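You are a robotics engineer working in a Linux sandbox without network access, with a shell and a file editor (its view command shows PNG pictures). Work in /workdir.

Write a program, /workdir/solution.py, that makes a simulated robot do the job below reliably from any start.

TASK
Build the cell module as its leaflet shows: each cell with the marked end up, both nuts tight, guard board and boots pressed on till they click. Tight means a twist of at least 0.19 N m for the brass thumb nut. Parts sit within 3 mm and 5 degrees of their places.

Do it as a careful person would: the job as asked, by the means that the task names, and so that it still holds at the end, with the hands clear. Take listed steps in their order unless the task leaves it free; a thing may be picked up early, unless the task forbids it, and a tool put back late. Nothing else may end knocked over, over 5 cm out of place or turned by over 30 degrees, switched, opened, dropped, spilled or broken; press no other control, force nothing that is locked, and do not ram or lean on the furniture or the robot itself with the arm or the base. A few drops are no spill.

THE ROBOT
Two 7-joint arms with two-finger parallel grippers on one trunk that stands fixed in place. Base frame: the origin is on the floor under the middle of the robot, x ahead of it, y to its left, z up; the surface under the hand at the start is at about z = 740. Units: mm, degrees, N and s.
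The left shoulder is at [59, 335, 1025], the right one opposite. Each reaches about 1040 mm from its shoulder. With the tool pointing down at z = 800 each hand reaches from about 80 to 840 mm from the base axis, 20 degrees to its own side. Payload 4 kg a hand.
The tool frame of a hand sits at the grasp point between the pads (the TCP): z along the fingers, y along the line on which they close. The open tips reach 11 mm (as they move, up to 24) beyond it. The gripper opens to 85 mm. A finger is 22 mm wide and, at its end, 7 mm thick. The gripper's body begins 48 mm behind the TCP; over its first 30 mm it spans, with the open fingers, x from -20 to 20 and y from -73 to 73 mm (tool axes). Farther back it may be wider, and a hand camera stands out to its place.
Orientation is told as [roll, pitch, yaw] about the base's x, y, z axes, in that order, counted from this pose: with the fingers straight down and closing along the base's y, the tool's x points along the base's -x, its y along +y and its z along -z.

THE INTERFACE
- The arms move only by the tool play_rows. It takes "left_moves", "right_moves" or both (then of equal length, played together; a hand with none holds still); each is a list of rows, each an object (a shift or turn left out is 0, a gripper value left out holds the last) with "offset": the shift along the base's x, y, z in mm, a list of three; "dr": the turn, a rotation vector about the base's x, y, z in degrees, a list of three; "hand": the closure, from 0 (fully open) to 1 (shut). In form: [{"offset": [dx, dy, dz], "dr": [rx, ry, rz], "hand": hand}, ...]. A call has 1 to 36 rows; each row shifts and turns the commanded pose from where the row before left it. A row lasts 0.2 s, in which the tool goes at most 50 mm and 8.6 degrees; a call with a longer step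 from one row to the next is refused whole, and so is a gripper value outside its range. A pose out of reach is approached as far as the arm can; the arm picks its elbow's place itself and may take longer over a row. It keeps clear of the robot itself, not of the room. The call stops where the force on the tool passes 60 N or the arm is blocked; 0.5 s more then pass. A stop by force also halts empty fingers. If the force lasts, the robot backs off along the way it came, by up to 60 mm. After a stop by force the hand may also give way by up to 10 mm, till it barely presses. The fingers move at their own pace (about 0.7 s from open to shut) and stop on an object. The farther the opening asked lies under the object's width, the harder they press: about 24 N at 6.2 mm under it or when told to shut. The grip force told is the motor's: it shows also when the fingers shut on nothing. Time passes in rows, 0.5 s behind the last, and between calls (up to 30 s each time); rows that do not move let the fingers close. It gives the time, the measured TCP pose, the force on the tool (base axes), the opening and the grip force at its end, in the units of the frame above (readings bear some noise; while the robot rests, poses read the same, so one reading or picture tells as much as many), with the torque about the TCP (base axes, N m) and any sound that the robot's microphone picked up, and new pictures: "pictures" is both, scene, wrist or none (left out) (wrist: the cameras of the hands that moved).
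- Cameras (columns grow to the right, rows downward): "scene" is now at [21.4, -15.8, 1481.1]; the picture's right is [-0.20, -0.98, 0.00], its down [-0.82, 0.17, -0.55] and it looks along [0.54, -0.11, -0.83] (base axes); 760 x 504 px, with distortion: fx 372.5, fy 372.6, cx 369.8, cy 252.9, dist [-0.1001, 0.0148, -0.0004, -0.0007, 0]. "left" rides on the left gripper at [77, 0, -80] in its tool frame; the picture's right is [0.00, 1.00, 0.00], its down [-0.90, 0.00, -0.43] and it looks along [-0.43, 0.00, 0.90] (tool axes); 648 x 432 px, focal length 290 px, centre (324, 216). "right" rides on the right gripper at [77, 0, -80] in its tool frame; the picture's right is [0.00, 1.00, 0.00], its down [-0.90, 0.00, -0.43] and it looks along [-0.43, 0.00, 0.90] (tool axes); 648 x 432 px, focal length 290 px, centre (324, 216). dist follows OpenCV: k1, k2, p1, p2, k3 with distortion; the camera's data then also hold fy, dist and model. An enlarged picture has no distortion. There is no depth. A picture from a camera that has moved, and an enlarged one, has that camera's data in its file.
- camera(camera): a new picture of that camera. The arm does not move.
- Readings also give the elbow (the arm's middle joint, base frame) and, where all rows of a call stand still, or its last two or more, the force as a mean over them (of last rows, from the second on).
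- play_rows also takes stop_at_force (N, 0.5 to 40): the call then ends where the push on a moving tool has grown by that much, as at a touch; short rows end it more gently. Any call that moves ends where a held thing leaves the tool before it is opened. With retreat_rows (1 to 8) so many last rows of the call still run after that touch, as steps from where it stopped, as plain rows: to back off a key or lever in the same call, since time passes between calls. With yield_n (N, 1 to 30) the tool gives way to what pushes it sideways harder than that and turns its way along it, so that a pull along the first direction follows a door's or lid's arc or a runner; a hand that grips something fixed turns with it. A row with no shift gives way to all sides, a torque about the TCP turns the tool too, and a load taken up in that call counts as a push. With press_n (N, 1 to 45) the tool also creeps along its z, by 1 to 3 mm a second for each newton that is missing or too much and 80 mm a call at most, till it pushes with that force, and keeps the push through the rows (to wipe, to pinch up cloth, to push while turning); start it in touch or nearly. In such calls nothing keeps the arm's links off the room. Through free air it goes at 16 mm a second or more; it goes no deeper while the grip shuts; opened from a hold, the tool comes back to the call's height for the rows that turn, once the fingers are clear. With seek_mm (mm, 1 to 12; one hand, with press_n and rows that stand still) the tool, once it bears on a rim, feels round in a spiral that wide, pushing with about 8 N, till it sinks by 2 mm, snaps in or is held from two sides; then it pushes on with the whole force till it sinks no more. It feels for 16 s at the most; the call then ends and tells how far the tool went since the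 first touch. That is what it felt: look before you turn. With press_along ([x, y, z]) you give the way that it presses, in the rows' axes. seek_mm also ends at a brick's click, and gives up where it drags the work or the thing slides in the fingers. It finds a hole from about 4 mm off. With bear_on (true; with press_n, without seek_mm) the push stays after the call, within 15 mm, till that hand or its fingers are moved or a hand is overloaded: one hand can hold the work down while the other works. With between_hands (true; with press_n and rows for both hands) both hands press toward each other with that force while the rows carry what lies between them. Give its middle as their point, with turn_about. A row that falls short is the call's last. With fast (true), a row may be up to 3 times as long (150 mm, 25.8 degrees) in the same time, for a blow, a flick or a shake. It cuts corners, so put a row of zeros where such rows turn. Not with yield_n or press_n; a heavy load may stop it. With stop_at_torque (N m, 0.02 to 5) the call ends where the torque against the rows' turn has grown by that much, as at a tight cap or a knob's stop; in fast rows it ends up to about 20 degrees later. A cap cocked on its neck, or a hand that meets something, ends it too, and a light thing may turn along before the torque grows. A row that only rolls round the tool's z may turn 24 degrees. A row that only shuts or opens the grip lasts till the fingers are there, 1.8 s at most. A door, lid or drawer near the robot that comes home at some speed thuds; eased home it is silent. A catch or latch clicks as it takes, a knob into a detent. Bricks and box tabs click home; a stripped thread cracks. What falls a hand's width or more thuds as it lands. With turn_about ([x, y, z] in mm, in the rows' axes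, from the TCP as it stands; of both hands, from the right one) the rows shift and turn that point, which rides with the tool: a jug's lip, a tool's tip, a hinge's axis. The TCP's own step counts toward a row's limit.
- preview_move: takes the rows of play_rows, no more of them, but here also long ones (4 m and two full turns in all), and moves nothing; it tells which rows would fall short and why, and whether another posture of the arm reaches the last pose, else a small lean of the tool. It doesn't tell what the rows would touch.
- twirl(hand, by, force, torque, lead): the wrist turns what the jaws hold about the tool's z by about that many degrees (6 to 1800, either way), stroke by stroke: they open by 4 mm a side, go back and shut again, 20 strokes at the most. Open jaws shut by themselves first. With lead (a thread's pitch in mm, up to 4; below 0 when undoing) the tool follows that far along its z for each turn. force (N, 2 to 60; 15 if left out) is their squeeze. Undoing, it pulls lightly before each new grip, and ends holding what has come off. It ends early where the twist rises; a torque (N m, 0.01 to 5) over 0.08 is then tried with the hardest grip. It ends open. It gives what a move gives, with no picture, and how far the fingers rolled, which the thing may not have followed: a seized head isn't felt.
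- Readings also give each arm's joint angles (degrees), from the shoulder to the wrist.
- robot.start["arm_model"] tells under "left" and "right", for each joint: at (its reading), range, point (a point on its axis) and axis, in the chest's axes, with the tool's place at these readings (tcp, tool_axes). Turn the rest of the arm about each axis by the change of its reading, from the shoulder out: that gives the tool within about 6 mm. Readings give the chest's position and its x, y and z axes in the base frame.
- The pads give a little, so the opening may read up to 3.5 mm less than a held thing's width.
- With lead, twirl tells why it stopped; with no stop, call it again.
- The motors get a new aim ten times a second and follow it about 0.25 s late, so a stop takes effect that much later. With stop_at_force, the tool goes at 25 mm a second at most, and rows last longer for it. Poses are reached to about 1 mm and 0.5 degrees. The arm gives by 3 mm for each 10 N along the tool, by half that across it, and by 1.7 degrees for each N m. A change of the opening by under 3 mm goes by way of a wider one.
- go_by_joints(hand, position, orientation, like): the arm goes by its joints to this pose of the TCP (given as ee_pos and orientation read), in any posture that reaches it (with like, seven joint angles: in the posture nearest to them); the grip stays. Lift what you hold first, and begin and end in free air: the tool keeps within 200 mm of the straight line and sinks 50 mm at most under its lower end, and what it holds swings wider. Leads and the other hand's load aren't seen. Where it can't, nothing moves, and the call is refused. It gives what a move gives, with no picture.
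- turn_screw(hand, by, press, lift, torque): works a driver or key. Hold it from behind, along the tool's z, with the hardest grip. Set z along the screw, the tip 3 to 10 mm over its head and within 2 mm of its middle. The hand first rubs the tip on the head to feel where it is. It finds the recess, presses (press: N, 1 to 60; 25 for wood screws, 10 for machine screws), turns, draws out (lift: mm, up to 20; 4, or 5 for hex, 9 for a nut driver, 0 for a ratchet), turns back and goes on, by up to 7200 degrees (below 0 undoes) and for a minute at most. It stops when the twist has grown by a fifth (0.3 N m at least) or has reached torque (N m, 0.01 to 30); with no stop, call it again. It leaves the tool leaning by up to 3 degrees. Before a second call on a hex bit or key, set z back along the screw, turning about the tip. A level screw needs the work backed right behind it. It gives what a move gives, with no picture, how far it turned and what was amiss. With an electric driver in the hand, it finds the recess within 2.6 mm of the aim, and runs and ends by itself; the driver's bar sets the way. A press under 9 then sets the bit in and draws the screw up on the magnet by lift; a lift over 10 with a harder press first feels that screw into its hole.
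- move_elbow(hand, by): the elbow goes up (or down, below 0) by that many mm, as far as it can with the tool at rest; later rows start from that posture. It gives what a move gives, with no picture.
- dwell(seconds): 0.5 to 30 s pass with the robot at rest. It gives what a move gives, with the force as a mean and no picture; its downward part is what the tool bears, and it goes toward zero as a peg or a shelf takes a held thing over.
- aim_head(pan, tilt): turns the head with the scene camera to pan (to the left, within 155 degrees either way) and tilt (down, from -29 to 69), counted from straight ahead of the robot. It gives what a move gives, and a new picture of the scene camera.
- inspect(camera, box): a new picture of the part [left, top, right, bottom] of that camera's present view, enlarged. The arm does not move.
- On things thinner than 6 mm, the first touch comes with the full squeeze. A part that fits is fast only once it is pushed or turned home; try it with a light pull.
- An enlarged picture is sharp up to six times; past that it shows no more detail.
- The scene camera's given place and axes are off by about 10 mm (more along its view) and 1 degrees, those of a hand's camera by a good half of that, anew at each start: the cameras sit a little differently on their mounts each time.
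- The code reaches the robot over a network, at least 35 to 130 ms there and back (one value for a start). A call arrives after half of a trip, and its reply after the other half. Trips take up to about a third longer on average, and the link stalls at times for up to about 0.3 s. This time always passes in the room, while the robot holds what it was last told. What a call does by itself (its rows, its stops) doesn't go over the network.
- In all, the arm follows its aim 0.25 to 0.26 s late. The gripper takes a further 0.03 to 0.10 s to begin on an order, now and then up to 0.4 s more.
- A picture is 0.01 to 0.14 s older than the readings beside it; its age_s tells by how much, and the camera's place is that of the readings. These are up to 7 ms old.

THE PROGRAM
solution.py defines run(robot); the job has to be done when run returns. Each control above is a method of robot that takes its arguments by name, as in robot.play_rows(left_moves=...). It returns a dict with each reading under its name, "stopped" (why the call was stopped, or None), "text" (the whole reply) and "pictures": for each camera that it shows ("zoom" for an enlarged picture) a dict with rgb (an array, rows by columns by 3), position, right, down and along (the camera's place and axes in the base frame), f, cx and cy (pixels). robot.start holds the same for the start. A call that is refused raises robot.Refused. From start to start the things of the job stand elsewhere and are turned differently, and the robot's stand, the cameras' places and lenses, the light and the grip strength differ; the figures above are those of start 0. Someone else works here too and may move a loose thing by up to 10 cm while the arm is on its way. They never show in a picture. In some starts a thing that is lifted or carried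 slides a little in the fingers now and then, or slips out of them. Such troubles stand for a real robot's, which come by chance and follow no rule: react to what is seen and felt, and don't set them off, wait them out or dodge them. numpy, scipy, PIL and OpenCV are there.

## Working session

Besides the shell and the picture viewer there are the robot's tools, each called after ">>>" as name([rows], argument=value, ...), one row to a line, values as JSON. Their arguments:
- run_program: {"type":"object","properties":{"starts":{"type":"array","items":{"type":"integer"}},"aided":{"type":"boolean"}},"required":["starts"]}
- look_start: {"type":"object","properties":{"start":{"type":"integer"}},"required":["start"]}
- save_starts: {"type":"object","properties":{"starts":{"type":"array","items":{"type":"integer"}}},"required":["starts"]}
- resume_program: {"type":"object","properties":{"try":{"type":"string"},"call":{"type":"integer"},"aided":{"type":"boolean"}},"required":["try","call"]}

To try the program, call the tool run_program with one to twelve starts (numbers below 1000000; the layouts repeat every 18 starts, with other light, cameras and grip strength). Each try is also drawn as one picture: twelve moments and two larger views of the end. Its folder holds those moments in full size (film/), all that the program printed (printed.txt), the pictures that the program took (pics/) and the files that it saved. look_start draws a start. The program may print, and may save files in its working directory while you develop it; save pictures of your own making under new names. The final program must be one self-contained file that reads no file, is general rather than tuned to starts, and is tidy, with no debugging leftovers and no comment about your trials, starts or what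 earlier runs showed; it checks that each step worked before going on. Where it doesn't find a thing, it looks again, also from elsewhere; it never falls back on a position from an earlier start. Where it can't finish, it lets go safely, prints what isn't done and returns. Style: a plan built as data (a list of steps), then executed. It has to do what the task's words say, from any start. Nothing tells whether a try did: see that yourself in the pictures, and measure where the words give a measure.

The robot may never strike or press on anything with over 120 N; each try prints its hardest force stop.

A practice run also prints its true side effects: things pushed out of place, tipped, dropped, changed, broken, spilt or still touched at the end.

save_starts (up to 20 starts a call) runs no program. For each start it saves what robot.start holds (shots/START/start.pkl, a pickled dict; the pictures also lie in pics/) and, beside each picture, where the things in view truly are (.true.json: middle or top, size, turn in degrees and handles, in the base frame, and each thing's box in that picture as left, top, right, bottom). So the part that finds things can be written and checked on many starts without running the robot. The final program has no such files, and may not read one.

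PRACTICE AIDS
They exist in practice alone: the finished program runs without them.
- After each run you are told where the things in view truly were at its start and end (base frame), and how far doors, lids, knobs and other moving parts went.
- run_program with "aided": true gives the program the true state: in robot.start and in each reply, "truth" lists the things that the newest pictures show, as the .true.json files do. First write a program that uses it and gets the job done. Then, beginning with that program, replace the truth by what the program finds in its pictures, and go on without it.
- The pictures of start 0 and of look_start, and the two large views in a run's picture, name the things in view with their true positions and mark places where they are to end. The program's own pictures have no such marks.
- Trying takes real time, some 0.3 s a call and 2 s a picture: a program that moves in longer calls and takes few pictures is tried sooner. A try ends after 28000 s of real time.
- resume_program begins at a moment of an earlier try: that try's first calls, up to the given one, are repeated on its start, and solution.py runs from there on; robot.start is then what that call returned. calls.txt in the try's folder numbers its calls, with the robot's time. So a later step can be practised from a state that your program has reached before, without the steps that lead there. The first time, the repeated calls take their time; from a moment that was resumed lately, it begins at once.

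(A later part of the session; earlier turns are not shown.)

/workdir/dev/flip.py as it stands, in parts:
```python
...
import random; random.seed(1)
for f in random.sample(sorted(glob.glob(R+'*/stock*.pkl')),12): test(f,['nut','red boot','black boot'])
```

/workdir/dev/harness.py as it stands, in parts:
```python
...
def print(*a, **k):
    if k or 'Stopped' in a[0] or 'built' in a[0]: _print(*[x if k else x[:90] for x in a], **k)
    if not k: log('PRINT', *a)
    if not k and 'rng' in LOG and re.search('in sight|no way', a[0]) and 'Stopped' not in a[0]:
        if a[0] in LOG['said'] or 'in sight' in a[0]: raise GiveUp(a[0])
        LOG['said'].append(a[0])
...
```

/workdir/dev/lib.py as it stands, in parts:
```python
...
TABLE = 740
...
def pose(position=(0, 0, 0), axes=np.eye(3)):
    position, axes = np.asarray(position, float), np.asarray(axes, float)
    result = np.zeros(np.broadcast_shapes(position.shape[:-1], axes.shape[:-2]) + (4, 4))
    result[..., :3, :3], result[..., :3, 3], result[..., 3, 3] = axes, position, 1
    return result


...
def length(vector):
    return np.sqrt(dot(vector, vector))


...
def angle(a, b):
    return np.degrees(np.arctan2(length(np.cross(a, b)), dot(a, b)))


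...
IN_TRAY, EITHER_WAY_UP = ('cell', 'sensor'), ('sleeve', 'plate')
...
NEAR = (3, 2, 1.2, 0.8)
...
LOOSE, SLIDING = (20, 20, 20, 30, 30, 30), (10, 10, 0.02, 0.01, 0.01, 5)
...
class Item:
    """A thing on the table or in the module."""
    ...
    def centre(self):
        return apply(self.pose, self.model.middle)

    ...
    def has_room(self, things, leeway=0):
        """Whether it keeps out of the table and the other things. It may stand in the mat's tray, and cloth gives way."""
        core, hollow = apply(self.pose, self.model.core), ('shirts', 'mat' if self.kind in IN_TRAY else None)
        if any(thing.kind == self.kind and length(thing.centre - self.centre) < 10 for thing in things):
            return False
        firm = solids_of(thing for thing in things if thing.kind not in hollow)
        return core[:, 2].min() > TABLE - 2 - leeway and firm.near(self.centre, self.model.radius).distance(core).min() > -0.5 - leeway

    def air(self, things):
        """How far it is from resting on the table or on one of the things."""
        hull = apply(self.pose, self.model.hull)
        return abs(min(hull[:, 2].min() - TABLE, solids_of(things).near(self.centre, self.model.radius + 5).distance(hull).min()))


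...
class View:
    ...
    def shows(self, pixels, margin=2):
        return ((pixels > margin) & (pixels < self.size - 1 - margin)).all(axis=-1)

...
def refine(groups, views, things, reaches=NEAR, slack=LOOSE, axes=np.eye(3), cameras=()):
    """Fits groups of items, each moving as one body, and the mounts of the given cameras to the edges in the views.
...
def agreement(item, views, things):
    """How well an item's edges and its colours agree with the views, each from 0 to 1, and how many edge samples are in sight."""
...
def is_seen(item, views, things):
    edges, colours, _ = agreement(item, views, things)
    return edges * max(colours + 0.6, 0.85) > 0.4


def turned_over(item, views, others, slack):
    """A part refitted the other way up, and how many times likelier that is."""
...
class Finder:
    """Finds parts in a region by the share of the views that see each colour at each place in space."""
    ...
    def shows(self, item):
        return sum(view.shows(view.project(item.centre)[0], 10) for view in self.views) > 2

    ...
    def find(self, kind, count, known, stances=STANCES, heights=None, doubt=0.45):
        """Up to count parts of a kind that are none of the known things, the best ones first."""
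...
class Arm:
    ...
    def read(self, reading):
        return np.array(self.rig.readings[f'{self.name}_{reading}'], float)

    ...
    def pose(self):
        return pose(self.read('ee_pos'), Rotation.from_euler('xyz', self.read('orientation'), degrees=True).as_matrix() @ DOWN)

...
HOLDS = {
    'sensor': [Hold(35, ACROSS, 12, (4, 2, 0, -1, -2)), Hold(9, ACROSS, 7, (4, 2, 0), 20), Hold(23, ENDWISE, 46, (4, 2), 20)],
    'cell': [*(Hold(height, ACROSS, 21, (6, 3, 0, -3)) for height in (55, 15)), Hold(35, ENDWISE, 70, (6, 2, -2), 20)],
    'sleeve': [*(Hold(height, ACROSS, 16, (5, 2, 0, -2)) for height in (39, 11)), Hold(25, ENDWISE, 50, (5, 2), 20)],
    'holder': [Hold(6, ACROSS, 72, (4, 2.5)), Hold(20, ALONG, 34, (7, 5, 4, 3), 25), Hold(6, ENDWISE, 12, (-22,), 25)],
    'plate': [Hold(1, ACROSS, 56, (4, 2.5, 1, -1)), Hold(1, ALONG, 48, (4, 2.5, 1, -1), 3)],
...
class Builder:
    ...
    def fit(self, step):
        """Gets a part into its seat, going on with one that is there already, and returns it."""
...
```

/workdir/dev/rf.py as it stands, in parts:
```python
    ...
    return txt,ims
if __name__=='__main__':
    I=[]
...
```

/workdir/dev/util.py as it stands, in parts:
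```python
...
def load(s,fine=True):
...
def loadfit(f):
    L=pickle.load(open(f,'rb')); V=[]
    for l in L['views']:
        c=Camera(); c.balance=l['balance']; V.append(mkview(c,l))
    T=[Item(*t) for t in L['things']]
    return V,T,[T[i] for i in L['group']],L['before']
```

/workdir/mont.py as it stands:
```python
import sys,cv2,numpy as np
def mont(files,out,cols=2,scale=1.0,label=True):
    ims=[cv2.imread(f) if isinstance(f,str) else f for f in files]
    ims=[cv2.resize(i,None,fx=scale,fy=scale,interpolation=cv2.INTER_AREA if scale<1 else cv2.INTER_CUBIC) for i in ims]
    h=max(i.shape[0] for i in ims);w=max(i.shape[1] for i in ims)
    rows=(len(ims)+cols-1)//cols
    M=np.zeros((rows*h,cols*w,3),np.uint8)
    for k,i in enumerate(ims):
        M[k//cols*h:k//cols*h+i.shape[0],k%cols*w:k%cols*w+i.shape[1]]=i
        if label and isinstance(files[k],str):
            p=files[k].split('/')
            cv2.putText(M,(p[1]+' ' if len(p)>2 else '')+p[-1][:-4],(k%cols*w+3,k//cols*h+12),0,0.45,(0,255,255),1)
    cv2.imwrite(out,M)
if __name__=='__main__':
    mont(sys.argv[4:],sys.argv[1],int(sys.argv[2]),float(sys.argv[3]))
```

```bash
cd /workdir; W=170 ./lg 027_start85 18 | grep -v "module edges\|fit_module\|^TRUE" | grep -v "^  #.*w8[345]\.[0-9]" | awk '/^  #/{if($0!~/press_n|STOP| 3 \[0. 0. 0.\]|\[0. 0. 25/)next} {print}' | head -62
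```

```text
STEP 18 red boot
MOVE red boot[662. -296. 753.]5 37r w18 d7.5 33/38 to [341. -39. 756.]
  fit118 grip red boot at [661.7 -294.6 753.2] moved [-0.45 1.84 0.] [0. -0. -0.] agree [0.41 0.9 64.]
  #586 t1578 r 3 [0. 0. 0.] F [-0.2 0.1 1.8] w16.6 
  #587 t1579 r 5 [0. 0. 25.] F [-0.1 -0.1 0.3] w16.6 L[-89.6 338.2 17.7][3.4 1.7 -82.8] 
  fit119 measure_load red boot at [338.4 -41.5 811.7] moved [1.43 -0.93 -0.22] [0.27 0.52 0.02] agree [0.45 0.9 45.]
  #594 t1591 r 4 [0. 0. 0.] {press_n: 8} F [-0.6 -0.5 4.2] w16.7 L[99.9 -25.5 26.9][0.2 -0.1 -0.] 
  #595 t1592 r 4 [0. 0. 0.] {press_n: 8} F [-1.4 -0.7 7.9] w16.7 L[100.1 -26. 26.9][0.1 -0.1 -0.] 
  #596 t1594 r 4 [0. 0. 0.] {press_n: 12} F [-3. -0.9 11.] w16.7 L[100.1 -26.3 26.8][0.2 -0.1 0.] 
  #597 t1603 r 4 [-0.5 -0.2 -0.] {press_n: 12, seek_mm: 3} F [-1.7 -0.6 7.5] w16.7 L[98.2 -37.7 15.9][0.2 -0.1 0.2] STOP stopped in row 4 (right hand): it sank and bears 
  fit121 measure_load red boot at [336.6 -27.4 797.3] moved [0.34 -0.07 -0.16] [0.22 -0.22 -0.01] agree [0.59 0.93 52.]
  #603 t1610 r 4 [0. 0. 0.] {press_n: 8} F [-0.6 -0.5 3.7] w16.7 L[100.9 -26.5 26.5][0.2 -0.3 0.] 
  #604 t1611 r 4 [0. 0. 0.] {press_n: 8} F [-1.4 -0. 7.7] w16.7 L[101. -26.7 26.5][0.3 -0.2 0.2] 
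  #605 t1613 r 4 [0. 0. 0.] {press_n: 12} F [-2. -0.6 11.1] w16.7 L[101.2 -26.9 26.3][0.3 -0.3 0.2] 
  #606 t1621 r 4 [-0.3 -0.1 -0.] {press_n: 12, seek_mm: 3} F [-1.6 -0.6 7.8] w16.7 L[97.4 -36.3 20.7][0.3 0.3 -0.] STOP stopped in row 4 (right hand): it sank and bears a
PRINT red boot: the red boot does not go in
  fit123 measure_load red boot at [663.5 -295.4 789.5] moved [-0.16 -0.25 -0.2] [-0.15 -0.13 -0.03] agree [0.58 0.99 52.]
  #612 t1637 r 11 [0. 0. 0.] {press_n: 5} F [-0.4 0.1 1.8] w16.7 L[-86.8 337.1 -12.][3.2 1.6 -113.1] [11. 65. -2. 52. 17. 76. 42.] 
  #614 t1640 r 3 [0. 0. 0.] F [-0.1 -0.1 0.1] w22.7 
  fit124 take_stock red boot at [664.5 -292.2 754.5] moved [2.83 2.45 1.28] [7.93 17.87 -121.06] agree [0.41 0.86 302.]
STOCK 628 5 gone [] new [] missing [] 
MOVE red boot[665. -292. 754.]11 47r w18 d6.5 13/26 to [341. -39. 756.]
  fit125 grip red boot at [666. -292. 754.5] moved [1.51 0.19 -0.] [0. 0. -5.62] agree [0.28 0.95 51.]
PRINT red boot: the red boot is no longer where it was
  fit126 take_stock red boot at [664.3 -292.1 753.2] moved [-1.68 -0.11 -1.31] [4.59 12.51 -64.12] agree [0.41 0.87 304.]
STOCK 642 5 gone [] new [] missing [] 
MOVE red boot[664. -292. 753.]15 67r w18 d9.0 4/18 to [422. -221. 740.]
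  fit127 grip red boot at [662.6 -291.1 753.2] moved [-1.76 1.03 0.] [-0. 0. 0.27] agree [0.26 0.85 68.]
PRINT red boot: the red boot is no longer where it was
  fit128 take_stock red boot at [664.4 -291.9 754.1] moved [1.78 -0.84 0.96] [10.29 43.03 -165.05] agree [0.41 0.87 305.]
STOCK 657 5 gone [] new [] missing [] 
MOVE red boot[664. -292. 754.]16 72r w18 d5.0 33/44 to [341. -39. 756.]
  fit129 grip red boot at [663. -289.8 754.1] moved [-1.37 2.14 -0.] [-0. 0. 0.72] agree [0.23 0.68 64.]
PRINT red boot: the red boot is no longer where it was
  fit130 take_stock red boot at [663.8 -291.9 753.4] moved [0.85 -2.18 -0.68] [10.08 38.88 -136.95] agree [0.44 0.86 304.]
STOCK 671 5 gone [] new [] missing [] 
MOVE red boot[664. -292. 753.]17 50r w18 d6.5 8/26 to [341. -39. 756.]
  fit131 grip red boot at [665. -292.8 753.4] moved [1.16 -0.87 0.] [-0. 0. 1.79] agree [0.23 0.7 35.]
PRINT red boot: the red boot is no longer where it was
  fit132 take_stock red boot at [664.7 -291.9 754.4] moved [-0.32 0.95 1.] [13.96 57.61 -169.62] agree [0.43 0.86 287.]
STOCK 685 5 gone [] new [] missing [] 
MOVE red boot[665. -292. 754.]22 100r w18 d8.5 6/24 to [422. -221. 740.]
  fit133 grip red boot at [663.1 -291.3 754.4] moved [-1.61 0.57 -0.] [-0. -0. -3.91] agree [0.25 0.86 67.]
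PRINT red boot: the red boot is no longer where it was
  fit134 take_stock red boot at [664.2 -291.7 753.9] moved [1.14 -0.43 -0.53] [15.54 39.67 -112.74] agree [0.42 0.86 290.]
STOCK 699 5 gone [] new [] missing [] 
MOVE red boot[664. -292. 754.]20 91r w18 d6.5 14/26 to [341. -39. 756.]
  fit135 grip red boot at [664.9 -292.8 753.9] moved [0.63 -1.11 0.] [0. 0. 0.13] agree [0.22 0.52 25.]
  #705 t1872 r 3 [0. 0. 0.] F [-0.6 0. 2.6] w9.5 
  #706 t1873 r 3 [0. 0. 0.] F [-0.1 0. 0.6] w27.6 
PRINT red boot: the fingers did not get hold of the red boot
  fit136 take_stock red boot at [665.6 -290.9 755.4] moved [0.77 1.95 1.5] [10.21 2.92 -47.28] agree [0.47 0.84 306.]
STOCK 718 5 gone [] new [] missing [] 
MOVE red boot[666. -291. 755.]26 95r w18 d5.0 21/44 to [341. -39. 756.]
  fit137 grip red boot at [666.7 -289.4 755.4] moved [1.03 1.46 -0.] [0. 0. 9.82] agree [0.41 0.86 61.]
  #724 t1918 r 3 [0. 0. 0.] F [0. 0.2 0.1] w9.0 
  #725 t1920 r 3 [0. 0. 0.] F [-0. -0. 0.2] w28.5 
PRINT red boot: the fingers did not get hold of the red boot
PRINT Stopped: 8 attempts at the red boot have failed. Not done: red boot, black boot.
FINAL plate[28.2 -0.7 81.9] cover[0.2 -0.3 73.3] nut[-72.3 -0.4 99.3] nut[72. -0.4 99.4] board[0.2 -0.1 103.4]
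MOVE nut[507. 8. 852.]2 1l w25 d10.5 2/2 to [507. 8. 845.]
  fit138 grip nut at [506.3 7.5 852.3] moved [-0.41 -0.36 -0.] [0. -0. 0.] agree [0.63 0.27 77.]
```

```bash
cd /workdir; python mont.py /tmp/a.png 3 0.75 runs/027_start107/fit{108,122}.jpg runs/027_start85/fit{118,119,125,137}.jpg; grep "red boot\|^nut\|^mat" runs/027_start{85,103}/out.txt | grep -v "fit\|PRINT\|STEP" | cut -c1-150 | sed -n '1,5p;14,22p'
```

```text
runs/027_start85/out.txt:mat [624.78 11.7 750.53] [0.27 0.1 -0.05]
runs/027_start85/out.txt:nut [550.32 -192.04 752.55] [-1.47 1.94 -4.63]
runs/027_start85/out.txt:nut [546.79 -288.34 748.73] [-0.84 -25.96 -47.36]
runs/027_start85/out.txt:red boot [662.12 -296.46 753.2] [-4.24 -3.08 -8.93]
runs/027_start85/out.txt:MOVE red boot[662. -296. 753.]5 37r w18 d7.5 33/38 to [341. -39. 756.]
runs/027_start103/out.txt:nut [550.39 -191.99 752.42] [-1.22 1.34 90.12]
runs/027_start103/out.txt:nut [547.01 -288.34 748.68] [-2.82 -26.74 33.72]
runs/027_start103/out.txt:red boot [662.92 -298.61 748.09] [2.58 -85.01 -176.]
runs/027_start103/out.txt:MOVE red boot[663. -299. 748.]86 98r w18 d4.0 16/12 to [428. -214. 749.]
runs/027_start103/out.txt:MOVE red boot[419. -219. 749.]90 51l w18 d4.5 42/50 to [340. -37. 756.]
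runs/027_start103/out.txt:FINAL nut[-72.7 0. 99.4] nut[71.2 0.4 99.8] board[-0.4 -0.2 103.8] red boot[100.5 -25.8 16.8] black boot[-102.1 -25.8 15.8]
```

View /tmp/a.png

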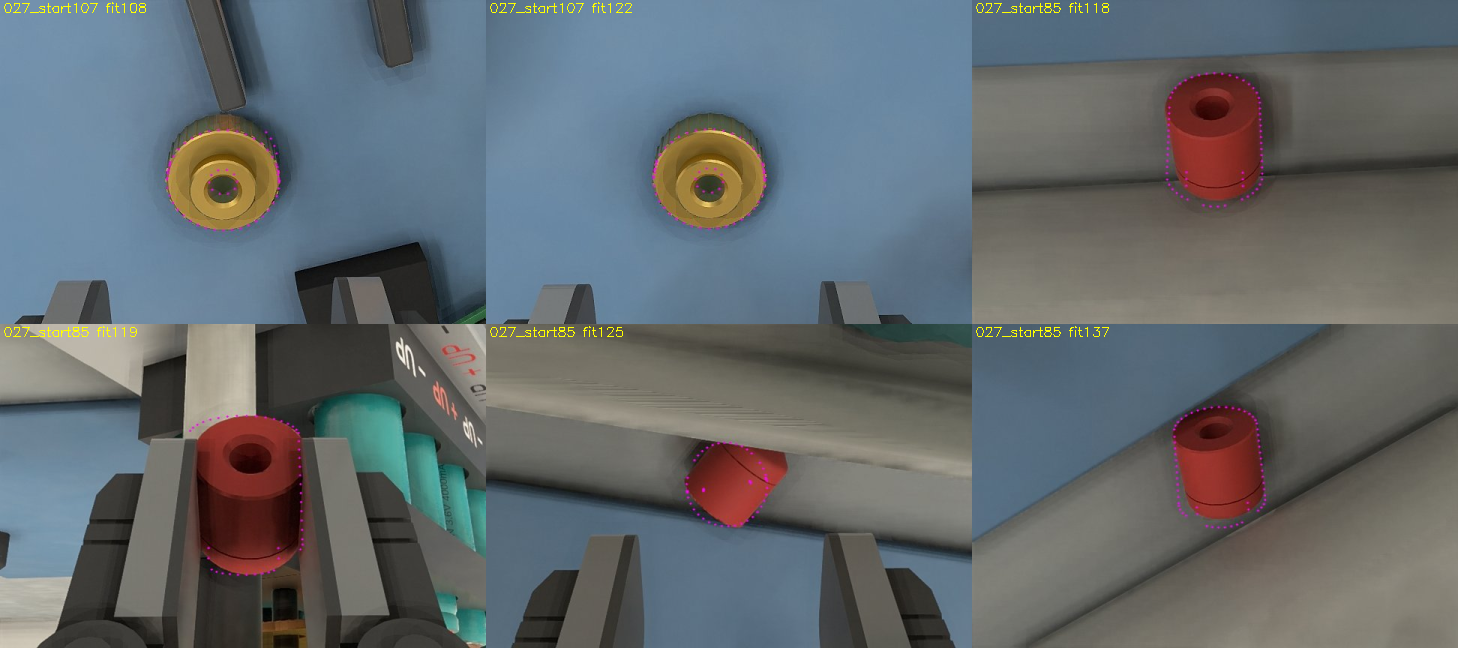

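```bash
cd /workdir/dev; cat rf.py; ls ../runs/027_start85/stock* | tr '\n' ' '; cat > t1.py <<'E'
from util import *
import lib
def dbg(f,kind):
    V,T,M,b=loadfit(f); F=Finder(V,np.append(b['corner']+np.array(b['size'])*1.25,TABLE),np.array(b['size'])*1.25)
    if not T:
        T=[Item(*t) for t in pickle.load(open(os.path.dirname(f)+'/state00.pkl','rb'))['things']]
    its=[t for t in T if t.kind==kind and t not in M]; K=[t for t in T if t not in its]
    _s=F.settle
    def settle(item,known):
        p0=item.pose; m,it=_s(item,known)
        if agreement(it,V,known).edges>0.25: print('  ',f'{angle(p0[:3,2],Z):.0f}->{angle(it.pose[:3,2],Z):.0f}',it.centre,f'{m:.2f}',np.array(agreement(it,V,known)),it.has_room(known),f'air{it.air(known):.1f}')
        return m,it
    F.settle=settle
    print(f,len(V)); r=F.find(kind,len(its),K,**b['options']); print(' =>',[(i.centre,angle(i.pose[:3,2],Z).round()) for i in r])
    for it in r:
        o,odds=turned_over(it,V,K,LOOSE); print('   flip',o.centre,np.array(agreement(o,V,K)),o.air(K),odds)
if __name__=='__main__':
  for a in sys.argv[1:]:
    f,k=a.split(':'); r,n=f.split('/'); dbg(sorted(glob.glob(f"../runs/{r.replace('_','_start')}/stock{n}*.pkl"))[0],k.replace('_',' '))
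E
(ulimit -v 2500000; timeout 550 python t1.py 027_85/00:red_boot 027_85/0628:red_boot 027_107/0822:nut 027_107/0910:nut)
```

```text
from plan import *
from multiprocessing import Pool
# rf.py run/stock:kind ... : redo a look and plan the route
def job(a):
    f,kind=a.split(':'); kind=kind.replace('_',' '); V,T,G,info=loadfit(f'../runs/{f[:3]}_start{f[4:].replace("/","/stock")}.pkl')
    B=Builder(R); b=B.bench; b.things=T; b.module=G; b.middle=np.append(b.loose('mat')[0].pose[:2,3],TABLE)
    half=np.array(info['size'])*Finder.GRID/2; F=Finder(V,info['corner']+half,half); t0=time.time()
    for t in b.loose(kind):
        if F.shows(t) and kind!='cell': T.remove(t)
    new=F.find(kind,b.missing(kind),T,**info['options']); T+=new
    txt=f'{a} {time.time()-t0:.0f}s '+' '.join(f'{t.centre.round()}{angle(t.pose[:3,2],Z):.0f} q{quality(t,V,T):.2f}' for t in new)
    step=[s for s in PLAN if s.kind==kind][-1]; goal=B.seat(step,step.short); ims=[]
    for it in new:
        ims+=[draw(v,[it],T,crop=(it.centre,it.model.radius*2+50,240)) for v in [v for v in V if v.shows(v.project(it.centre)[0],20)][:2]]; txt+=' | '
        try:
            for _ in range(5):
                m=B.planner.route([it],goal,kind=='nut')
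                if m.arm is None: raise Trouble
                txt+=show(m)
                if m.goal is goal: break
                if m.goal is None:
                    h=B.planner.meeting(m.arm,it,inverse(m.pick),m.grip.width); a=h.arm; txt+=f'>H{h.cost:.0f} w{h.grip.width} d{h.grip.depth}>'
                    a.load,a.width,a.origin,a.in_hand=it,h.grip.width,h.goal,inverse(h.pick); it.pose=h.goal; it.pose=B.planner.resting_place(a); continue
                it.pose=m.goal; txt+='>'+stance_of(it.pose)[0]+'>'
        except Trouble:
            txt+='NONE'
            try: a,t,s=B.planner.drag(it); txt+=f' drag {a.name} {t[:3,3]-it.centre} {angle(t[:3,2],-Z):.0f} {s}'
            except Trouble: txt+=' nodrag'
        txt+=f' {time.time()-t0:.0f}s'
    return txt,ims
if __name__=='__main__':
    I=[]
    for txt,ims in Pool(2,maxtasksperchild=1).imap(job,sys.argv[1:]): print(txt,flush=True); I+=ims
    mont(I,'/tmp/a.png',8,1)
../runs/027_start85/stock0043.pkl ../runs/027_start85/stock0073.pkl ../runs/027_start85/stock0083.pkl ../runs/027_start85/stock0141.pkl ../runs/027_start85/stock0167.pkl ../runs/027_start85/stock0628.pkl ../runs/027_start85/stock0642.pkl ../runs/027_start85/stock0657.pkl ../runs/027_start85/stock0671.pkl ../runs/027_start85/stock0685.pkl ../runs/027_start85/stock0699.pkl ../runs/027_start85/stock0718.pkl ../runs/027_start85/stock0043.pkl 18
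   0->8 [ 662.41 -296.05  752.17] 0.52 [  0.54   0.92 248.  ] True air1.2
 => [(array([ 662.41, -296.05,  752.17]), np.float64(8.0))]
   flip [ 662.75 -295.62  749.32] [  0.44   0.9  364.  ] 1.7250070321229032 0.7866591372581853
../runs/027_start85/stock0628.pkl 5
   0->13 [ 664.24 -292.31  753.75] 0.36 [  0.41   0.86 302.  ] True air1.5
   180->11 [ 664.63 -292.06  755.06] 0.37 [  0.41   0.86 303.  ] True air3.0
   0->14 [ 663.96 -294.09  753.56] 0.29 [  0.35   0.78 280.  ] True air1.2
   90->86 [ 662.69 -293.88  748.96] 0.60 [  0.65   0.92 304.  ] True air0.7
   90->92 [ 666.54 -292.5   749.94] 0.32 [  0.41   0.78 316.  ] True air0.8
   90->86 [ 662.67 -293.86  748.98] 0.59 [  0.64   0.92 306.  ] True air0.7
 => [(array([ 662.69, -293.88,  748.96]), np.float64(86.0))]
   flip [ 663.9  -291.84  748.67] [  0.49   0.91 287.  ] 0.536168704018678 0.7643945863950119
../runs/027_start107/stock0822.pkl 10
   0->3 [649.08 -82.25 747.7 ] 0.68 [  0.77   0.85 584.  ] True air2.3
 => [(array([649.08, -82.25, 747.7 ]), np.float64(3.0))]
   flip [648.85 -82.27 751.87] [  0.74   0.74 986.  ] 1.5221693352237935 0.965085900976973
../runs/027_start107/stock0910.pkl 10
   0->2 [649.05 -79.67 747.83] 0.63 [  0.74   0.81 586.  ] True air2.2
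 => [(array([649.05, -79.67, 747.83]), np.float64(2.0))]
   flip [648.92 -79.6  751.99] [  0.74   0.72 993.  ] 1.3839189736821709 1.0110615696970287
```

```bash
cd /workdir/dev; cat flip.py | head -40; cat > fl2.py <<'E'
from util import *
from multiprocessing import Pool
def job(f):
    out=[]
    try: V,T,G,b=loadfit(f)
    except Exception: return out
    if 'stock' in f:
        if not T or b['suspect'] is None: return out
        half=np.array(b['size'])*1.25; F=Finder(V,b['corner']+half,half); c=b['corner']+half
        its=[t for t in T if t not in G and t.kind in HOLDS and F.shows(t)]
        its=sorted(its,key=lambda t:length(t.centre[:2]-c)+60*(t.kind=='cell'))[:3]
    else:
        its=[g for g in G[:1] if g.kind in HOLDS]
    for it in its:
        if it.kind in EITHER_WAY_UP: continue
        O=[t for t in T if t is not it]
        if not is_seen(it,V,O): continue
        tr=[Item(it.kind,it.pose),Item(it.kind,it.pose@it.model.flip)]
        refine([[t] for t in tr],V,O,NEAR,(2,2,2,3,3,3))
        out.append((f,T.index(it),it.kind,len(V),angle(it.pose[:3,2],Z),[(*agreement(t,V,O),t.air(O)) for t in tr]))
    return out
if __name__=='__main__':
    fs=[]
    for d in sorted(glob.glob('../runs/02[3567]_*')):
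        L=open(d+'/out.txt').read()
        fs+=[f'{d}/fit{int(n):03d}.pkl' for n,k in re.findall(r'fit(\d+) (?:grip|measure_load) (\w+)',L) if k!='cell' or int(n)%2]
        fs+=sorted(glob.glob(d+'/stock*.pkl'))
    print(len(fs),flush=True); R=[]
    for r in Pool(2,maxtasksperchild=30).imap(job,fs): R+=r
    pickle.dump(R,open('/tmp/fl2.pkl','wb')); print(len(R))
E
(ulimit -v 2500000; timeout 570 python fl2.py)
```

```text
from util import *
def test(f,kinds,single=False):
    V,T,G,info=loadfit(f)
    for t in (G if single else T):
        if t.kind in kinds and (single or t not in G) and sum(v.shows(v.project(t.centre)[0],10) for v in V)>(0 if single else 2) and (single or t.centre[2]<800):
            O=[x for x in T if x is not t]
            tr=[Item(t.kind,t.pose),Item(t.kind,t.pose@t.model.flip)]
            if single: refine([[x] for x in tr],V,O,FAR,(4,4,4,3,3,3))
            else: refine([[x] for x in tr],V,O,FAR)
            A=[agreement(x,V,O) for x in tr]
            air=[min(apply(x.pose,x.model.hull)[:,2].min()-TABLE,solids_of(O).distance(apply(x.pose,x.model.hull)).min()) for x in tr]
            print(f[8:-4].replace('_start',':'),t.kind,f'{angle(t.pose[:3,2],Z):.0f}',' | '.join(f'{a[0]:.2f} {a[1]:.2f} n{a[2]} S{(a[0]*(a[2]+20)-.35*a[2])/len(V):.1f} air{h:.1f}' for a,h in zip(A,air)))
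R='../runs/023_start'
for f in ['38/stock0853','38/stock0920','38/stock1131']: test(R+f+'.pkl',['red boot'])
test(R+'58/stock0797.pkl',['nut','red boot','black boot'])
test(R+'58/stock0787.pkl',['nut','red boot','black boot'])
for f in ['38/fit141','38/fit148','38/fit142','38/fit139','58/fit110','58/fit111']:
    if os.path.exists(R+f+'.pkl'): test(R+f+'.pkl',['nut','red boot'],True)
import random; random.seed(1)
for f in random.sample(sorted(glob.glob(R+'*/stock*.pkl')),12): test(f,['nut','red boot','black boot'])
1909
1024
```

```bash
cd /workdir; ls; wc -l src/*.py; cat src/c_vision.py
```

```text
build.sh
dev
lg
mk.sh
mont.py
pics
runs
shots
sm
solution.py
src
start0
  272 src/a_geom.py
   79 src/b_models.py
  410 src/c_vision.py
  244 src/d_robot.py
  212 src/e_bench.py
  218 src/f_grips.py
  278 src/g_job.py
 1713 total
# ---------------------------------------------------------------- pictures

CAMERA_MOUNT = pose((77, 0, -80), rot(-25.5 * Y) @ rot(90 * Z))
NEAR = (3, 2, 1.2, 0.8)
FAR, WIDE = (5, 4, *NEAR), (12, 8, 6, 5, 4, *NEAR)
LOOSE, SLIDING = (20, 20, 20, 30, 30, 30), (10, 10, 0.02, 0.01, 0.01, 5)
STANCES = ('upright', 'lying', 'leaning')
HUES = {'red': (-20, 11, 0.4), 'copper': (11, 29, 0.35), 'brass': (29, 48, 0.35), 'yellow': (41, 62, 0.35),
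        'green': (105, 158, 0.28), 'teal': (158, 195, 0.2), 'blue': (200, 225, 0.25)}


class Item:
    """A thing on the table or in the module."""

    def __init__(self, kind, frame):
        self.kind, self.pose, self.model = kind, frame, MODELS[kind]

    @property
    def centre(self):
        return apply(self.pose, self.model.middle)

    @property
    def solids(self):
        return self.model.solids.moved(self.pose)

    def has_room(self, things, leeway=0):
        """Whether it keeps out of the table and the other things. It may stand in the mat's tray, and cloth gives way."""
        core, hollow = apply(self.pose, self.model.core), ('shirts', 'mat' if self.kind in IN_TRAY else None)
        if any(thing.kind == self.kind and length(thing.centre - self.centre) < 10 for thing in things):
            return False
        firm = solids_of(thing for thing in things if thing.kind not in hollow)
        return core[:, 2].min() > TABLE - 2 - leeway and firm.near(self.centre, self.model.radius).distance(core).min() > -0.5 - leeway

    def air(self, things):
        """How far it is from resting on the table or on one of the things."""
        hull = apply(self.pose, self.model.hull)
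        return abs(min(hull[:, 2].min() - TABLE, solids_of(things).near(self.centre, self.model.radius + 5).distance(hull).min()))


def solids_of(things, but=None):
    return Solids.union(thing.solids for thing in things if thing is not but)


class Camera:
    """What is learnt about a camera: how it sits on its mount, and its colour cast."""

    def __init__(self):
        self.correction = np.eye(4)
        self.balance = np.ones(3, np.float32)


class View:
    """A picture with the place of its camera."""

    def __init__(self, camera, picture, mount=None, blockers=Solids.union([])):
        self.camera, self.rgb, self.blockers = camera, picture['rgb'], blockers
        axes = Rotation.from_matrix(np.column_stack([picture[k] for k in ('right', 'down', 'along')])).as_matrix()
        self.given = pose(picture['position'], axes) if mount is None else mount
        self.f, self.centre = picture['f'], np.array([picture['cx'], picture['cy']]) - 0.5
        self.size = np.array(self.rgb.shape[1::-1])

    @property
    def frame(self):
        return self.given @ self.camera.correction

    @property
    def eye(self):
        return self.frame[:3, 3]

    def project(self, points):
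        """Pixels and depths of points."""
        local = apply(inverse(self.frame), points)
        depth = np.maximum(local[..., 2], 1)
        return local[..., :2] * (self.f / depth[..., None]) + self.centre, depth

    def plane(self, corner, scale):
        """The mapping to pixels from a level grid with this corner and spacing."""
        to_ray = self.frame[:3, :3].T @ np.column_stack([X * scale, Y * scale, corner - self.eye])
        return np.array([[self.f, 0, self.centre[0]], [0, self.f, self.centre[1]], [0, 0, 1]]) @ to_ray

    def shows(self, pixels, margin=2):
        return ((pixels > margin) & (pixels < self.size - 1 - margin)).all(axis=-1)

    @cached_property
    def tones(self):
        """Log brightness and two colour differences: edges look alike in light and in shade."""
        logs = np.log(cv2.GaussianBlur(self.rgb.astype(np.float32), (0, 0), 0.7) + 25)
        return logs @ np.float32([[0.3, 0.5, 0.2], [0.8, -0.8, 0], [0.4, 0.4, -0.8]]).T

    @cached_property
    def colours(self):
        """For each pixel, one bit for each of COLOURS that it may be."""
        smooth = cv2.GaussianBlur(self.rgb, (0, 0), 0.7) * self.camera.balance
        hue, strength, value = cv2.split(cv2.cvtColor(smooth, cv2.COLOR_RGB2HSV))
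        masks = {name: ((hue - low) % 360 < high - low) & (strength > least) & (strength * value > 0.09)
                 for name, (low, high, least) in HUES.items()}
        patch = np.ones((int(26 * self.f / (self.eye[2] - TABLE)) | 1,) * 2)
        masks['black'] = (value < 0.55) & (strength * value < 0.1)
        masks['grey'] = (value > 0.42) & (strength < 0.25)
        masks['metal'] = masks['grey'] | masks['black'] | masks['blue']
        masks['dark'] = masks['black'] & (value < 0.72 * cv2.morphologyEx(value, cv2.MORPH_CLOSE, patch))
        masks['white'] = masks['grey'] & (value > np.maximum(1.22 * cv2.morphologyEx(value, cv2.MORPH_OPEN, patch), 1))
        return sum(masks[name].astype(np.uint16) << bit for bit, name in enumerate(COLOURS) if name)


Matches = namedtuple('Matches', 'points normals errors weights samples')
Agreement = namedtuple('Agreement', 'edges colours samples')


def in_sight(item, view, points, facing, others):
    """Indices of those points of an item that the view shows."""
    samples = np.flatnonzero(facing & view.shows(view.project(points)[0]))
    if len(samples) == 0:
        return samples
    sight = item.centre + unit(view.eye - item.centre) * np.arange(0, 300, 20)[:, None]
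    nearby = Solids.union([others, view.blockers]).near(sight, item.model.radius + 12)
    return samples[~Solids.union([item.solids, nearby]).hides(points[samples], view.eye)]


def match_edges(item, view, reach, others):
    """Looks across each visible edge of an item, up to reach mm, for the edge in the picture."""
    model, eye = item.model, view.eye
    local, facing = model.outline(apply(inverse(item.pose), eye))
    points = apply(item.pose, local)
    samples = in_sight(item, view, points + unit(eye - points) * np.minimum(model.limbs, 3)[:, None], facing, others)
    if len(samples) < 8:
        return None
    points = points[samples]
    pixels = view.project(points)[0]
    normals = unit(np.cross(model.tangents[samples] @ item.pose[:3, :3].T, points - eye))
    across = unit((normals @ view.frame[:3, :3])[:, :2])
    scale = dot(view.project(points + 0.1 * normals)[0] - pixels, across) / 0.1
    span = max(reach * np.median(scale), 2.0)
    steps = np.arange(-np.ceil(span) - 2, np.ceil(span) + 2.1, 0.5)
    line = pixels[:, None] + across[:, None] * steps[:, None]
    strips = np.array([cv2.remap(view.tones, (line + side * across[:, None, ::-1] * [1, -1]).astype(np.float32), None,
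                                 cv2.INTER_LINEAR, borderMode=cv2.BORDER_REPLICATE) for side in (-1.2, 0, 1.2)])
    slope = length((strips[:, :, 2:] - strips[:, :, :-2]).mean(axis=0))
    slope *= slope ** 2 / (slope ** 2 + 0.7 * length(strips[2] - strips[0])[:, 1:-1] ** 2 + 1e-9)
    left, middle, right, steps = slope[:, :-2], slope[:, 1:-1], slope[:, 2:], steps[2:-2]
    merit = ((middle >= left) & (middle > right)) * middle / (middle + 0.08) * np.exp(-0.7 * (steps / span) ** 2)
    row, best = np.arange(len(samples)), merit.argmax(axis=1)
    left, middle, right = left[row, best], middle[row, best], right[row, best]
    found = steps[best] + 0.25 * np.clip((right - left) / np.maximum(2 * middle - left - right, 1e-6), -1, 1)
    weights = (merit[row, best] > 0) * middle ** 2 / (middle ** 2 + 0.025 ** 2)
    return Matches(points, normals * scale[:, None], found, weights, samples)


def refine(groups, views, things, reaches=NEAR, slack=LOOSE, axes=np.eye(3), cameras=()):
    """Fits groups of items, each moving as one body, and the mounts of the given cameras to the edges in the views.

    things may hide them; slack is how far a group may be off, in mm along the three axes and in degrees about them.
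    """
    others = {item: solids_of(things, item) for group in groups for item in group}
    prior = np.concatenate([np.tile(slack, len(groups)), np.tile(LOOSE, len(cameras))]) ** -2.0
    total = np.zeros(len(prior))
    for reach in reaches:
        blocks = []
        for (index, group), view in itertools.product(enumerate(groups), views):
            for found in filter(None, (match_edges(item, view, reach, others[item]) for item in group)):
                rows = np.zeros((len(found.errors), len(prior) // 6, 2, 3))
                rows[:, index] = sensitivity(found, group[0].centre) @ axes
                if view.camera in cameras:
                    rows[:, len(groups) + cameras.index(view.camera)] = -sensitivity(found, view.eye) @ view.frame[:3, :3]
                noise = np.hypot(0.5, 0.25 * reach * length(found.normals))
                blocks.append((rows.reshape(len(noise), -1) / noise[:, None], found.errors / noise, found.weights))
        if not blocks:
            return
        rows, errors, weights = map(np.concatenate, zip(*blocks))
        step = np.zeros(len(prior))
        for width in (3, 2, 1.5, 1):
            trust = weights / (1 + ((errors - rows @ step) / width) ** 2) ** 2
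            step = np.linalg.solve(rows.T @ (rows * trust[:, None]) + np.diag(prior), rows.T @ (errors * trust) - prior * total)
        total += step
        for group, change in zip(groups, step.reshape(-1, 6)):
            motion = pose(group[0].centre + axes @ change[:3], rot(axes @ change[3:])) @ pose(-group[0].centre)
            for item in group:
                item.pose = motion @ item.pose
        for camera, change in zip(cameras, step.reshape(-1, 6)[len(groups):]):
            camera.correction = camera.correction @ pose(change[:3], rot(change[3:]))


def sensitivity(found, pivot):
    """By how many pixels each matched edge moves for a millimetre of shift and a degree of turn about a pivot."""
    return np.stack([found.normals, np.radians(np.cross(found.points - pivot, found.normals))], axis=1)


def table_features(view, middle):
    """Corner features of a view laid flat on the table: places there, descriptors and rays."""
    axes, scale = view.frame[:3, :3], 0.8
    corners = (np.array([[0, 0], [1, 0], [0, 1], [1, 1]]) * view.size - view.centre) / view.f
    rays = np.column_stack([corners, np.ones(4)]) @ axes.T
    ground = view.eye + rays * ((TABLE + 20 - view.eye[2]) / np.minimum(rays[:, 2:], -0.2))
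    low, high = (np.clip(end, middle - 480, middle + 480) for end in (ground.min(axis=0), ground.max(axis=0)))
    to_ray = axes.T @ np.column_stack([X * scale, Y * scale, [low[0], low[1], TABLE + 20] - view.eye])
    to_pixel = np.array([[view.f, 0, view.centre[0]], [0, view.f, view.centre[1]], [0, 0, 1]]) @ to_ray
    grey = np.uint8(255 * (cv2.cvtColor(view.rgb, cv2.COLOR_RGB2GRAY) / 255) ** 0.7)
    size = tuple(int(side) + 16 for side in (high - low)[:2] / scale)
    flat, inside = (cv2.warpPerspective(image, to_pixel, size, flags=cv2.INTER_LINEAR | cv2.WARP_INVERSE_MAP, borderMode=mode)
                    for image, mode in ((grey, cv2.BORDER_REPLICATE), (np.ones_like(grey), cv2.BORDER_CONSTANT)))
    sift = cv2.SIFT_create(contrastThreshold=0.015)
    spots = {(*k.pt, k.size, k.octave) for k in sift.detect(flat, cv2.erode(inside, np.ones((15, 15)))) if k.size < 20}
    spots, descriptors = sift.compute(flat, [cv2.KeyPoint(x, y, width, 0, 0, octave) for x, y, width, octave in sorted(spots)])
    spots = np.reshape([(k.pt[0] - 0.25, k.pt[1] - 0.25, 1) for k in spots], (-1, 3))
    return spots[:, :2] * scale + low[:2], descriptors, unit(spots @ to_ray.T)


def calibrate_mounts(views, middle):
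    """Finds the camera corrections with which the rays to the same features meet."""
    cameras = list(dict.fromkeys(view.camera for view in views))
    features = [table_features(view, middle) for view in views]
    pairs = []
    for (i, a), (j, b) in itertools.combinations(enumerate(features), 2):
        if length(views[i].eye - views[j].eye) < 20 or min(len(a[0]), len(b[0])) < 2:
            continue
        close = np.uint8(length(a[0][:, None] - b[0]) < 70)
        for best in cv2.BFMatcher().knnMatch(a[1], b[1], 2, mask=close):
            if len(best) == 2 and best[0].distance < min(220, 0.75 * best[1].distance):
                pairs.append((i, j, a[2][best[0].queryIdx], b[2][best[0].trainIdx]))
    first, second, first_ray, second_ray = map(np.array, zip(*pairs))
    given, owner = np.array([view.given for view in views]), [cameras.index(view.camera) for view in views]

    def corrections(values):
        return pose(values.reshape(-1, 6)[:, :3], rot(values.reshape(-1, 6)[:, 3:] / 10))

    def misses(values):
        frames = given @ corrections(values)[owner]
        a, b = frames[first], frames[second]
        normal = unit(np.cross(dot(a[:, :3, :3], first_ray[:, None]), dot(b[:, :3, :3], second_ray[:, None])))
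        return np.append(dot(b[:, :3, 3] - a[:, :3, 3], normal), 0.02 * values)

    values = np.zeros(6 * len(cameras))
    for width in (5, 2, 1, 0.5, 0.25):
        values = least_squares(misses, values, loss='cauchy', f_scale=width, max_nfev=30).x
    for camera, correction in zip(cameras, corrections(values)):
        camera.correction = correction


def balance_colours(views):
    """Scales each camera's colours so that the table comes out a neutral grey of 1."""
    for camera in {view.camera for view in views}:
        pixels = np.concatenate([view.rgb[::6, ::6].reshape(-1, 3) for view in views if view.camera is camera]) + 1.0
        weakest = pixels.min(axis=1)
        camera.balance = np.float32(1 / np.median(pixels[weakest > 0.68 * np.percentile(weakest, 85)], axis=0))


def agreement(item, views, things):
    """How well an item's edges and its colours agree with the views, each from 0 to 1, and how many edge samples are in sight."""
    edges, colours, hits = [], [], []
    model, others = item.model, solids_of(things, item)
    skin, normals = apply(item.pose, model.skin), model.normals @ item.pose[:3, :3].T
    for view in views:
        found = match_edges(item, view, 1, others)
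        if found is None:
            continue
        edges.append(found.weights * np.exp(-found.errors ** 2 / (0.8 + 0.3 * dot(found.normals, found.normals))))
        samples = in_sight(item, view, skin, (dot(normals, unit(view.eye - skin)) > 0.3) & (model.colours > 0), others)
        column, row = np.round(view.project(skin[samples])[0]).astype(int).T
        colours.append(model.colours[samples])
        hits.append(view.colours[row, column] >> shaded(model.colours, normals)[samples] & 1)
    if not edges:
        return Agreement(0, 0, 0)
    edges, colours, hits = map(np.concatenate, (edges, colours, hits))
    shares = [(hits[colours == colour].sum() + 1) / (np.sum(colours == colour) + 2) for colour in {*colours, model.key}]
    return Agreement(edges.sum() / (len(edges) + 20), (np.mean(shares) + min(shares)) / 2, len(edges))


def shaded(colours, normals):
    """White shows as such only where the light falls on it."""
    return np.where((colours == COLOURS.index('white')) & (normals[:, 2] < 0.6), COLOURS.index('grey'), colours)


def quality(item, views, things):
    return np.prod(agreement(item, views, things)[:2])


def is_seen(item, views, things):
    edges, colours, _ = agreement(item, views, things)
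    return edges * max(colours + 0.6, 0.85) > 0.4


def turned_over(item, views, others, slack):
    """A part refitted the other way up, and how many times likelier that is."""
    if item.kind in EITHER_WAY_UP or item.kind not in HOLDS:
        return item, 0
    trials, merits = [Item(item.kind, item.pose), Item(item.kind, item.pose @ item.model.flip)], []
    refine([[trial] for trial in trials], views, others, NEAR, slack)
    for trial in trials:
        edges, colours, _ = agreement(trial, views, others)
        merits.append(edges * colours ** 0.5 * np.interp(trial.air(others), (1, 4), (1, 0.76)))
    return trials[1], merits[1] / (merits[0] + 1e-6)


def is_there(item, views, things):
    """Whether the views show an item as it is thought to be, and not rather the other way up."""
    others = [thing for thing in things if thing is not item]
    return is_seen(item, views, others) and turned_over(item, views, others, (2, 2, 2, 3, 3, 3))[1] < 1.15


def is_missed(item, views, things):
    """Whether the views should show an item and do not."""
    return agreement(item, views, things).samples > 25 and not is_there(item, views, things)


def stance_of(frame):
    return 'upright' if abs(frame[2, 2]) > 0.99 else 'lying' if abs(frame[2, 2]) < 0.1 else 'leaning'


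class Finder:
    """Finds parts in a region by the share of the views that see each colour at each place in space."""

    GRID = 2.5

    def __init__(self, views, middle, half):
        self.views, self.corner = views, middle[:2] - half
        self.size = tuple(int(2 * side / self.GRID) for side in np.broadcast_to(half, 2))
        self.layers = {}

    def shows(self, item):
        return sum(view.shows(view.project(item.centre)[0], 10) for view in self.views) > 2

    def layer(self, level):
        """For each colour and each place at one height, the percentage of the views that see it there."""
        if level not in self.layers:
            counts = np.zeros((len(COLOURS), *self.size[::-1]), np.uint8)
            for view in self.views:
                bits = cv2.warpPerspective(view.colours | 1, view.plane((*self.corner, TABLE + level * self.GRID), self.GRID),
                                           self.size, flags=cv2.INTER_NEAREST | cv2.WARP_INVERSE_MAP)
                for colour, count in enumerate(counts):
                    count += bits & 1 << colour > 0
            self.layers[level] = np.uint8(counts * (100 / np.float32(counts[0] + 0.4)))
        return self.layers[level]

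    @staticmethod
    def template(model, axes):
        """Places round a turned model's middle, the colour to be seen at each, and its weight."""
        normals = model.normals @ axes.T
        bare = (normals[:, 2] > -0.2) & (model.colours > 0) & ~model.solids.hides(model.skin, 5000 * axes[2])
        points, normals = (model.skin[bare] - model.middle) @ axes.T, normals[bare]
        colours, key = shaded(model.colours[bare], normals), points[model.colours[bare] == model.key]
        shares = {colour: np.sum(colours == colour) ** 0.15 for colour in set(colours) if COLOURS[colour] not in ('grey', 'metal')}
        rows = []
        for colour, share in shares.items():
            picked = np.random.default_rng(0).permutation(np.flatnonzero(colours == colour))[:int(20 + model.radius / 3)]
            rows += [(points[i] - normals[i] * (1, 1, 0), colour, share / sum(shares.values()) / len(picked)) for i in picked]
        outward = ring(1, 0.4 / (1 + model.radius / 100))
        for out in outward:
            rows.append((key[np.argmax(key @ (out + 0.1 * Z) - 0.05 * length(key[:, :2]))] + out * (4 + model.radius / 60),
                         model.key, -0.5 / len(outward)))
        return rows

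    def score(self, model, axes, height):
        total = np.zeros(self.size[::-1], np.float32)
        rows, columns = total.shape
        for point, colour, weight in self.template(model, axes):
            x, y, level = np.round((point + Z * (height - TABLE)) / self.GRID).astype(int)
            if abs(x) < columns and abs(y) < rows:
                total[max(-y, 0):rows - y, max(-x, 0):columns - x] += (
                    np.float32(weight / 100) * self.layer(level)[colour, max(y, 0):rows + y, max(x, 0):columns + x])
        return total

    def guesses(self, model, frames, known):
        """For the likeliest places in turn, poses that a part may have there; frames are the heights and orientations to try."""
        spots = np.dstack(np.meshgrid(*map(np.arange, self.size))) * self.GRID + self.corner
        floor = Relief(solids_of(known)).under(spots)
        scores = np.array([np.float16(self.score(model, frame[:3, :3], frame[2, 3]) * (floor < frame[2, 3] + 3)) for frame in frames])
        best = scores.max(axis=0).astype(np.float32)
        while best.max() > 0.15:
            row, column = np.unravel_index(best.argmax(), best.shape)
            away = length(spots - spots[row, column])
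            best *= np.where(away < 6 + model.radius / 10, 0, np.where(away < 6 + model.radius, 0.7, 1))
            patch = slice(max(row - 2, 0), row + 3), slice(max(column - 2, 0), column + 3)
            around, poses = scores[(..., *patch)].reshape(len(frames), -1), []
            for index in np.argsort(-around.max(axis=1)):
                frame = shifted(frames[index], (*spots[patch].reshape(-1, 2)[around[index].argmax()], 0)) @ pose(-model.middle)
                if all(model.turn_between(frame, other) > 600 / model.radius for other in poses):
                    poses.append(frame)
                if len(poses) > 90 / model.radius:
                    break
            yield poses

    def settle(self, item, known):
        """The part fitted to the views from a guess, either way up, with its quality."""
        refine([[item]], self.views, known, (16, 12, 12, 8, 8, 6) if item.model.radius > 100 else (8, 6), SLIDING)
        refine([[item]], self.views, known, FAR)
        other, odds = turned_over(item, self.views, known, LOOSE)
        if odds > 1 + 0.05 * item.pose[2, 2]:
            item = other
        return quality(item, self.views, known) * (1 + 0.05 * item.pose[2, 2]) * item.has_room(known), item

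    def find(self, kind, count, known, stances=STANCES, heights=None, doubt=0.45):
        """Up to count parts of a kind that are none of the known things, the best ones first."""
        model, stock, sure, likely = MODELS[kind], KIT[kind], [], []
        frames = [pose(Z * (TABLE + height - ((model.hull - model.middle) @ axes[2]).min()), axes)
                  for height in heights or stock.heights for axes in stock.orientations]
        for pool in filter(None, ([frame for frame in frames if stance_of(frame) == stance] for stance in stances)):
            places = ([item for item in (Item(kind, frame) for frame in poses) if item.has_room(known + sure, 4)]
                      for poses in itertools.islice(self.guesses(model, pool, known + sure), 100))
            for place in itertools.islice(filter(None, places), count - len(sure) + 5):
                merit, item = max((self.settle(item, known + sure) for item in place), key=lambda pair: pair[0])
                if merit > stock.sure and stance_of(item.pose) != 'leaning':
                    sure.append(item)
                elif merit > (1 - doubt) * stock.sure:
                    likely.append((merit, item))
                if len(sure) == count:
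                    return sure
        for _, item in sorted(likely, key=lambda pair: -pair[0]):
            if len(sure) < count and item.has_room(sure):
                sure.append(item)
        return sure
```

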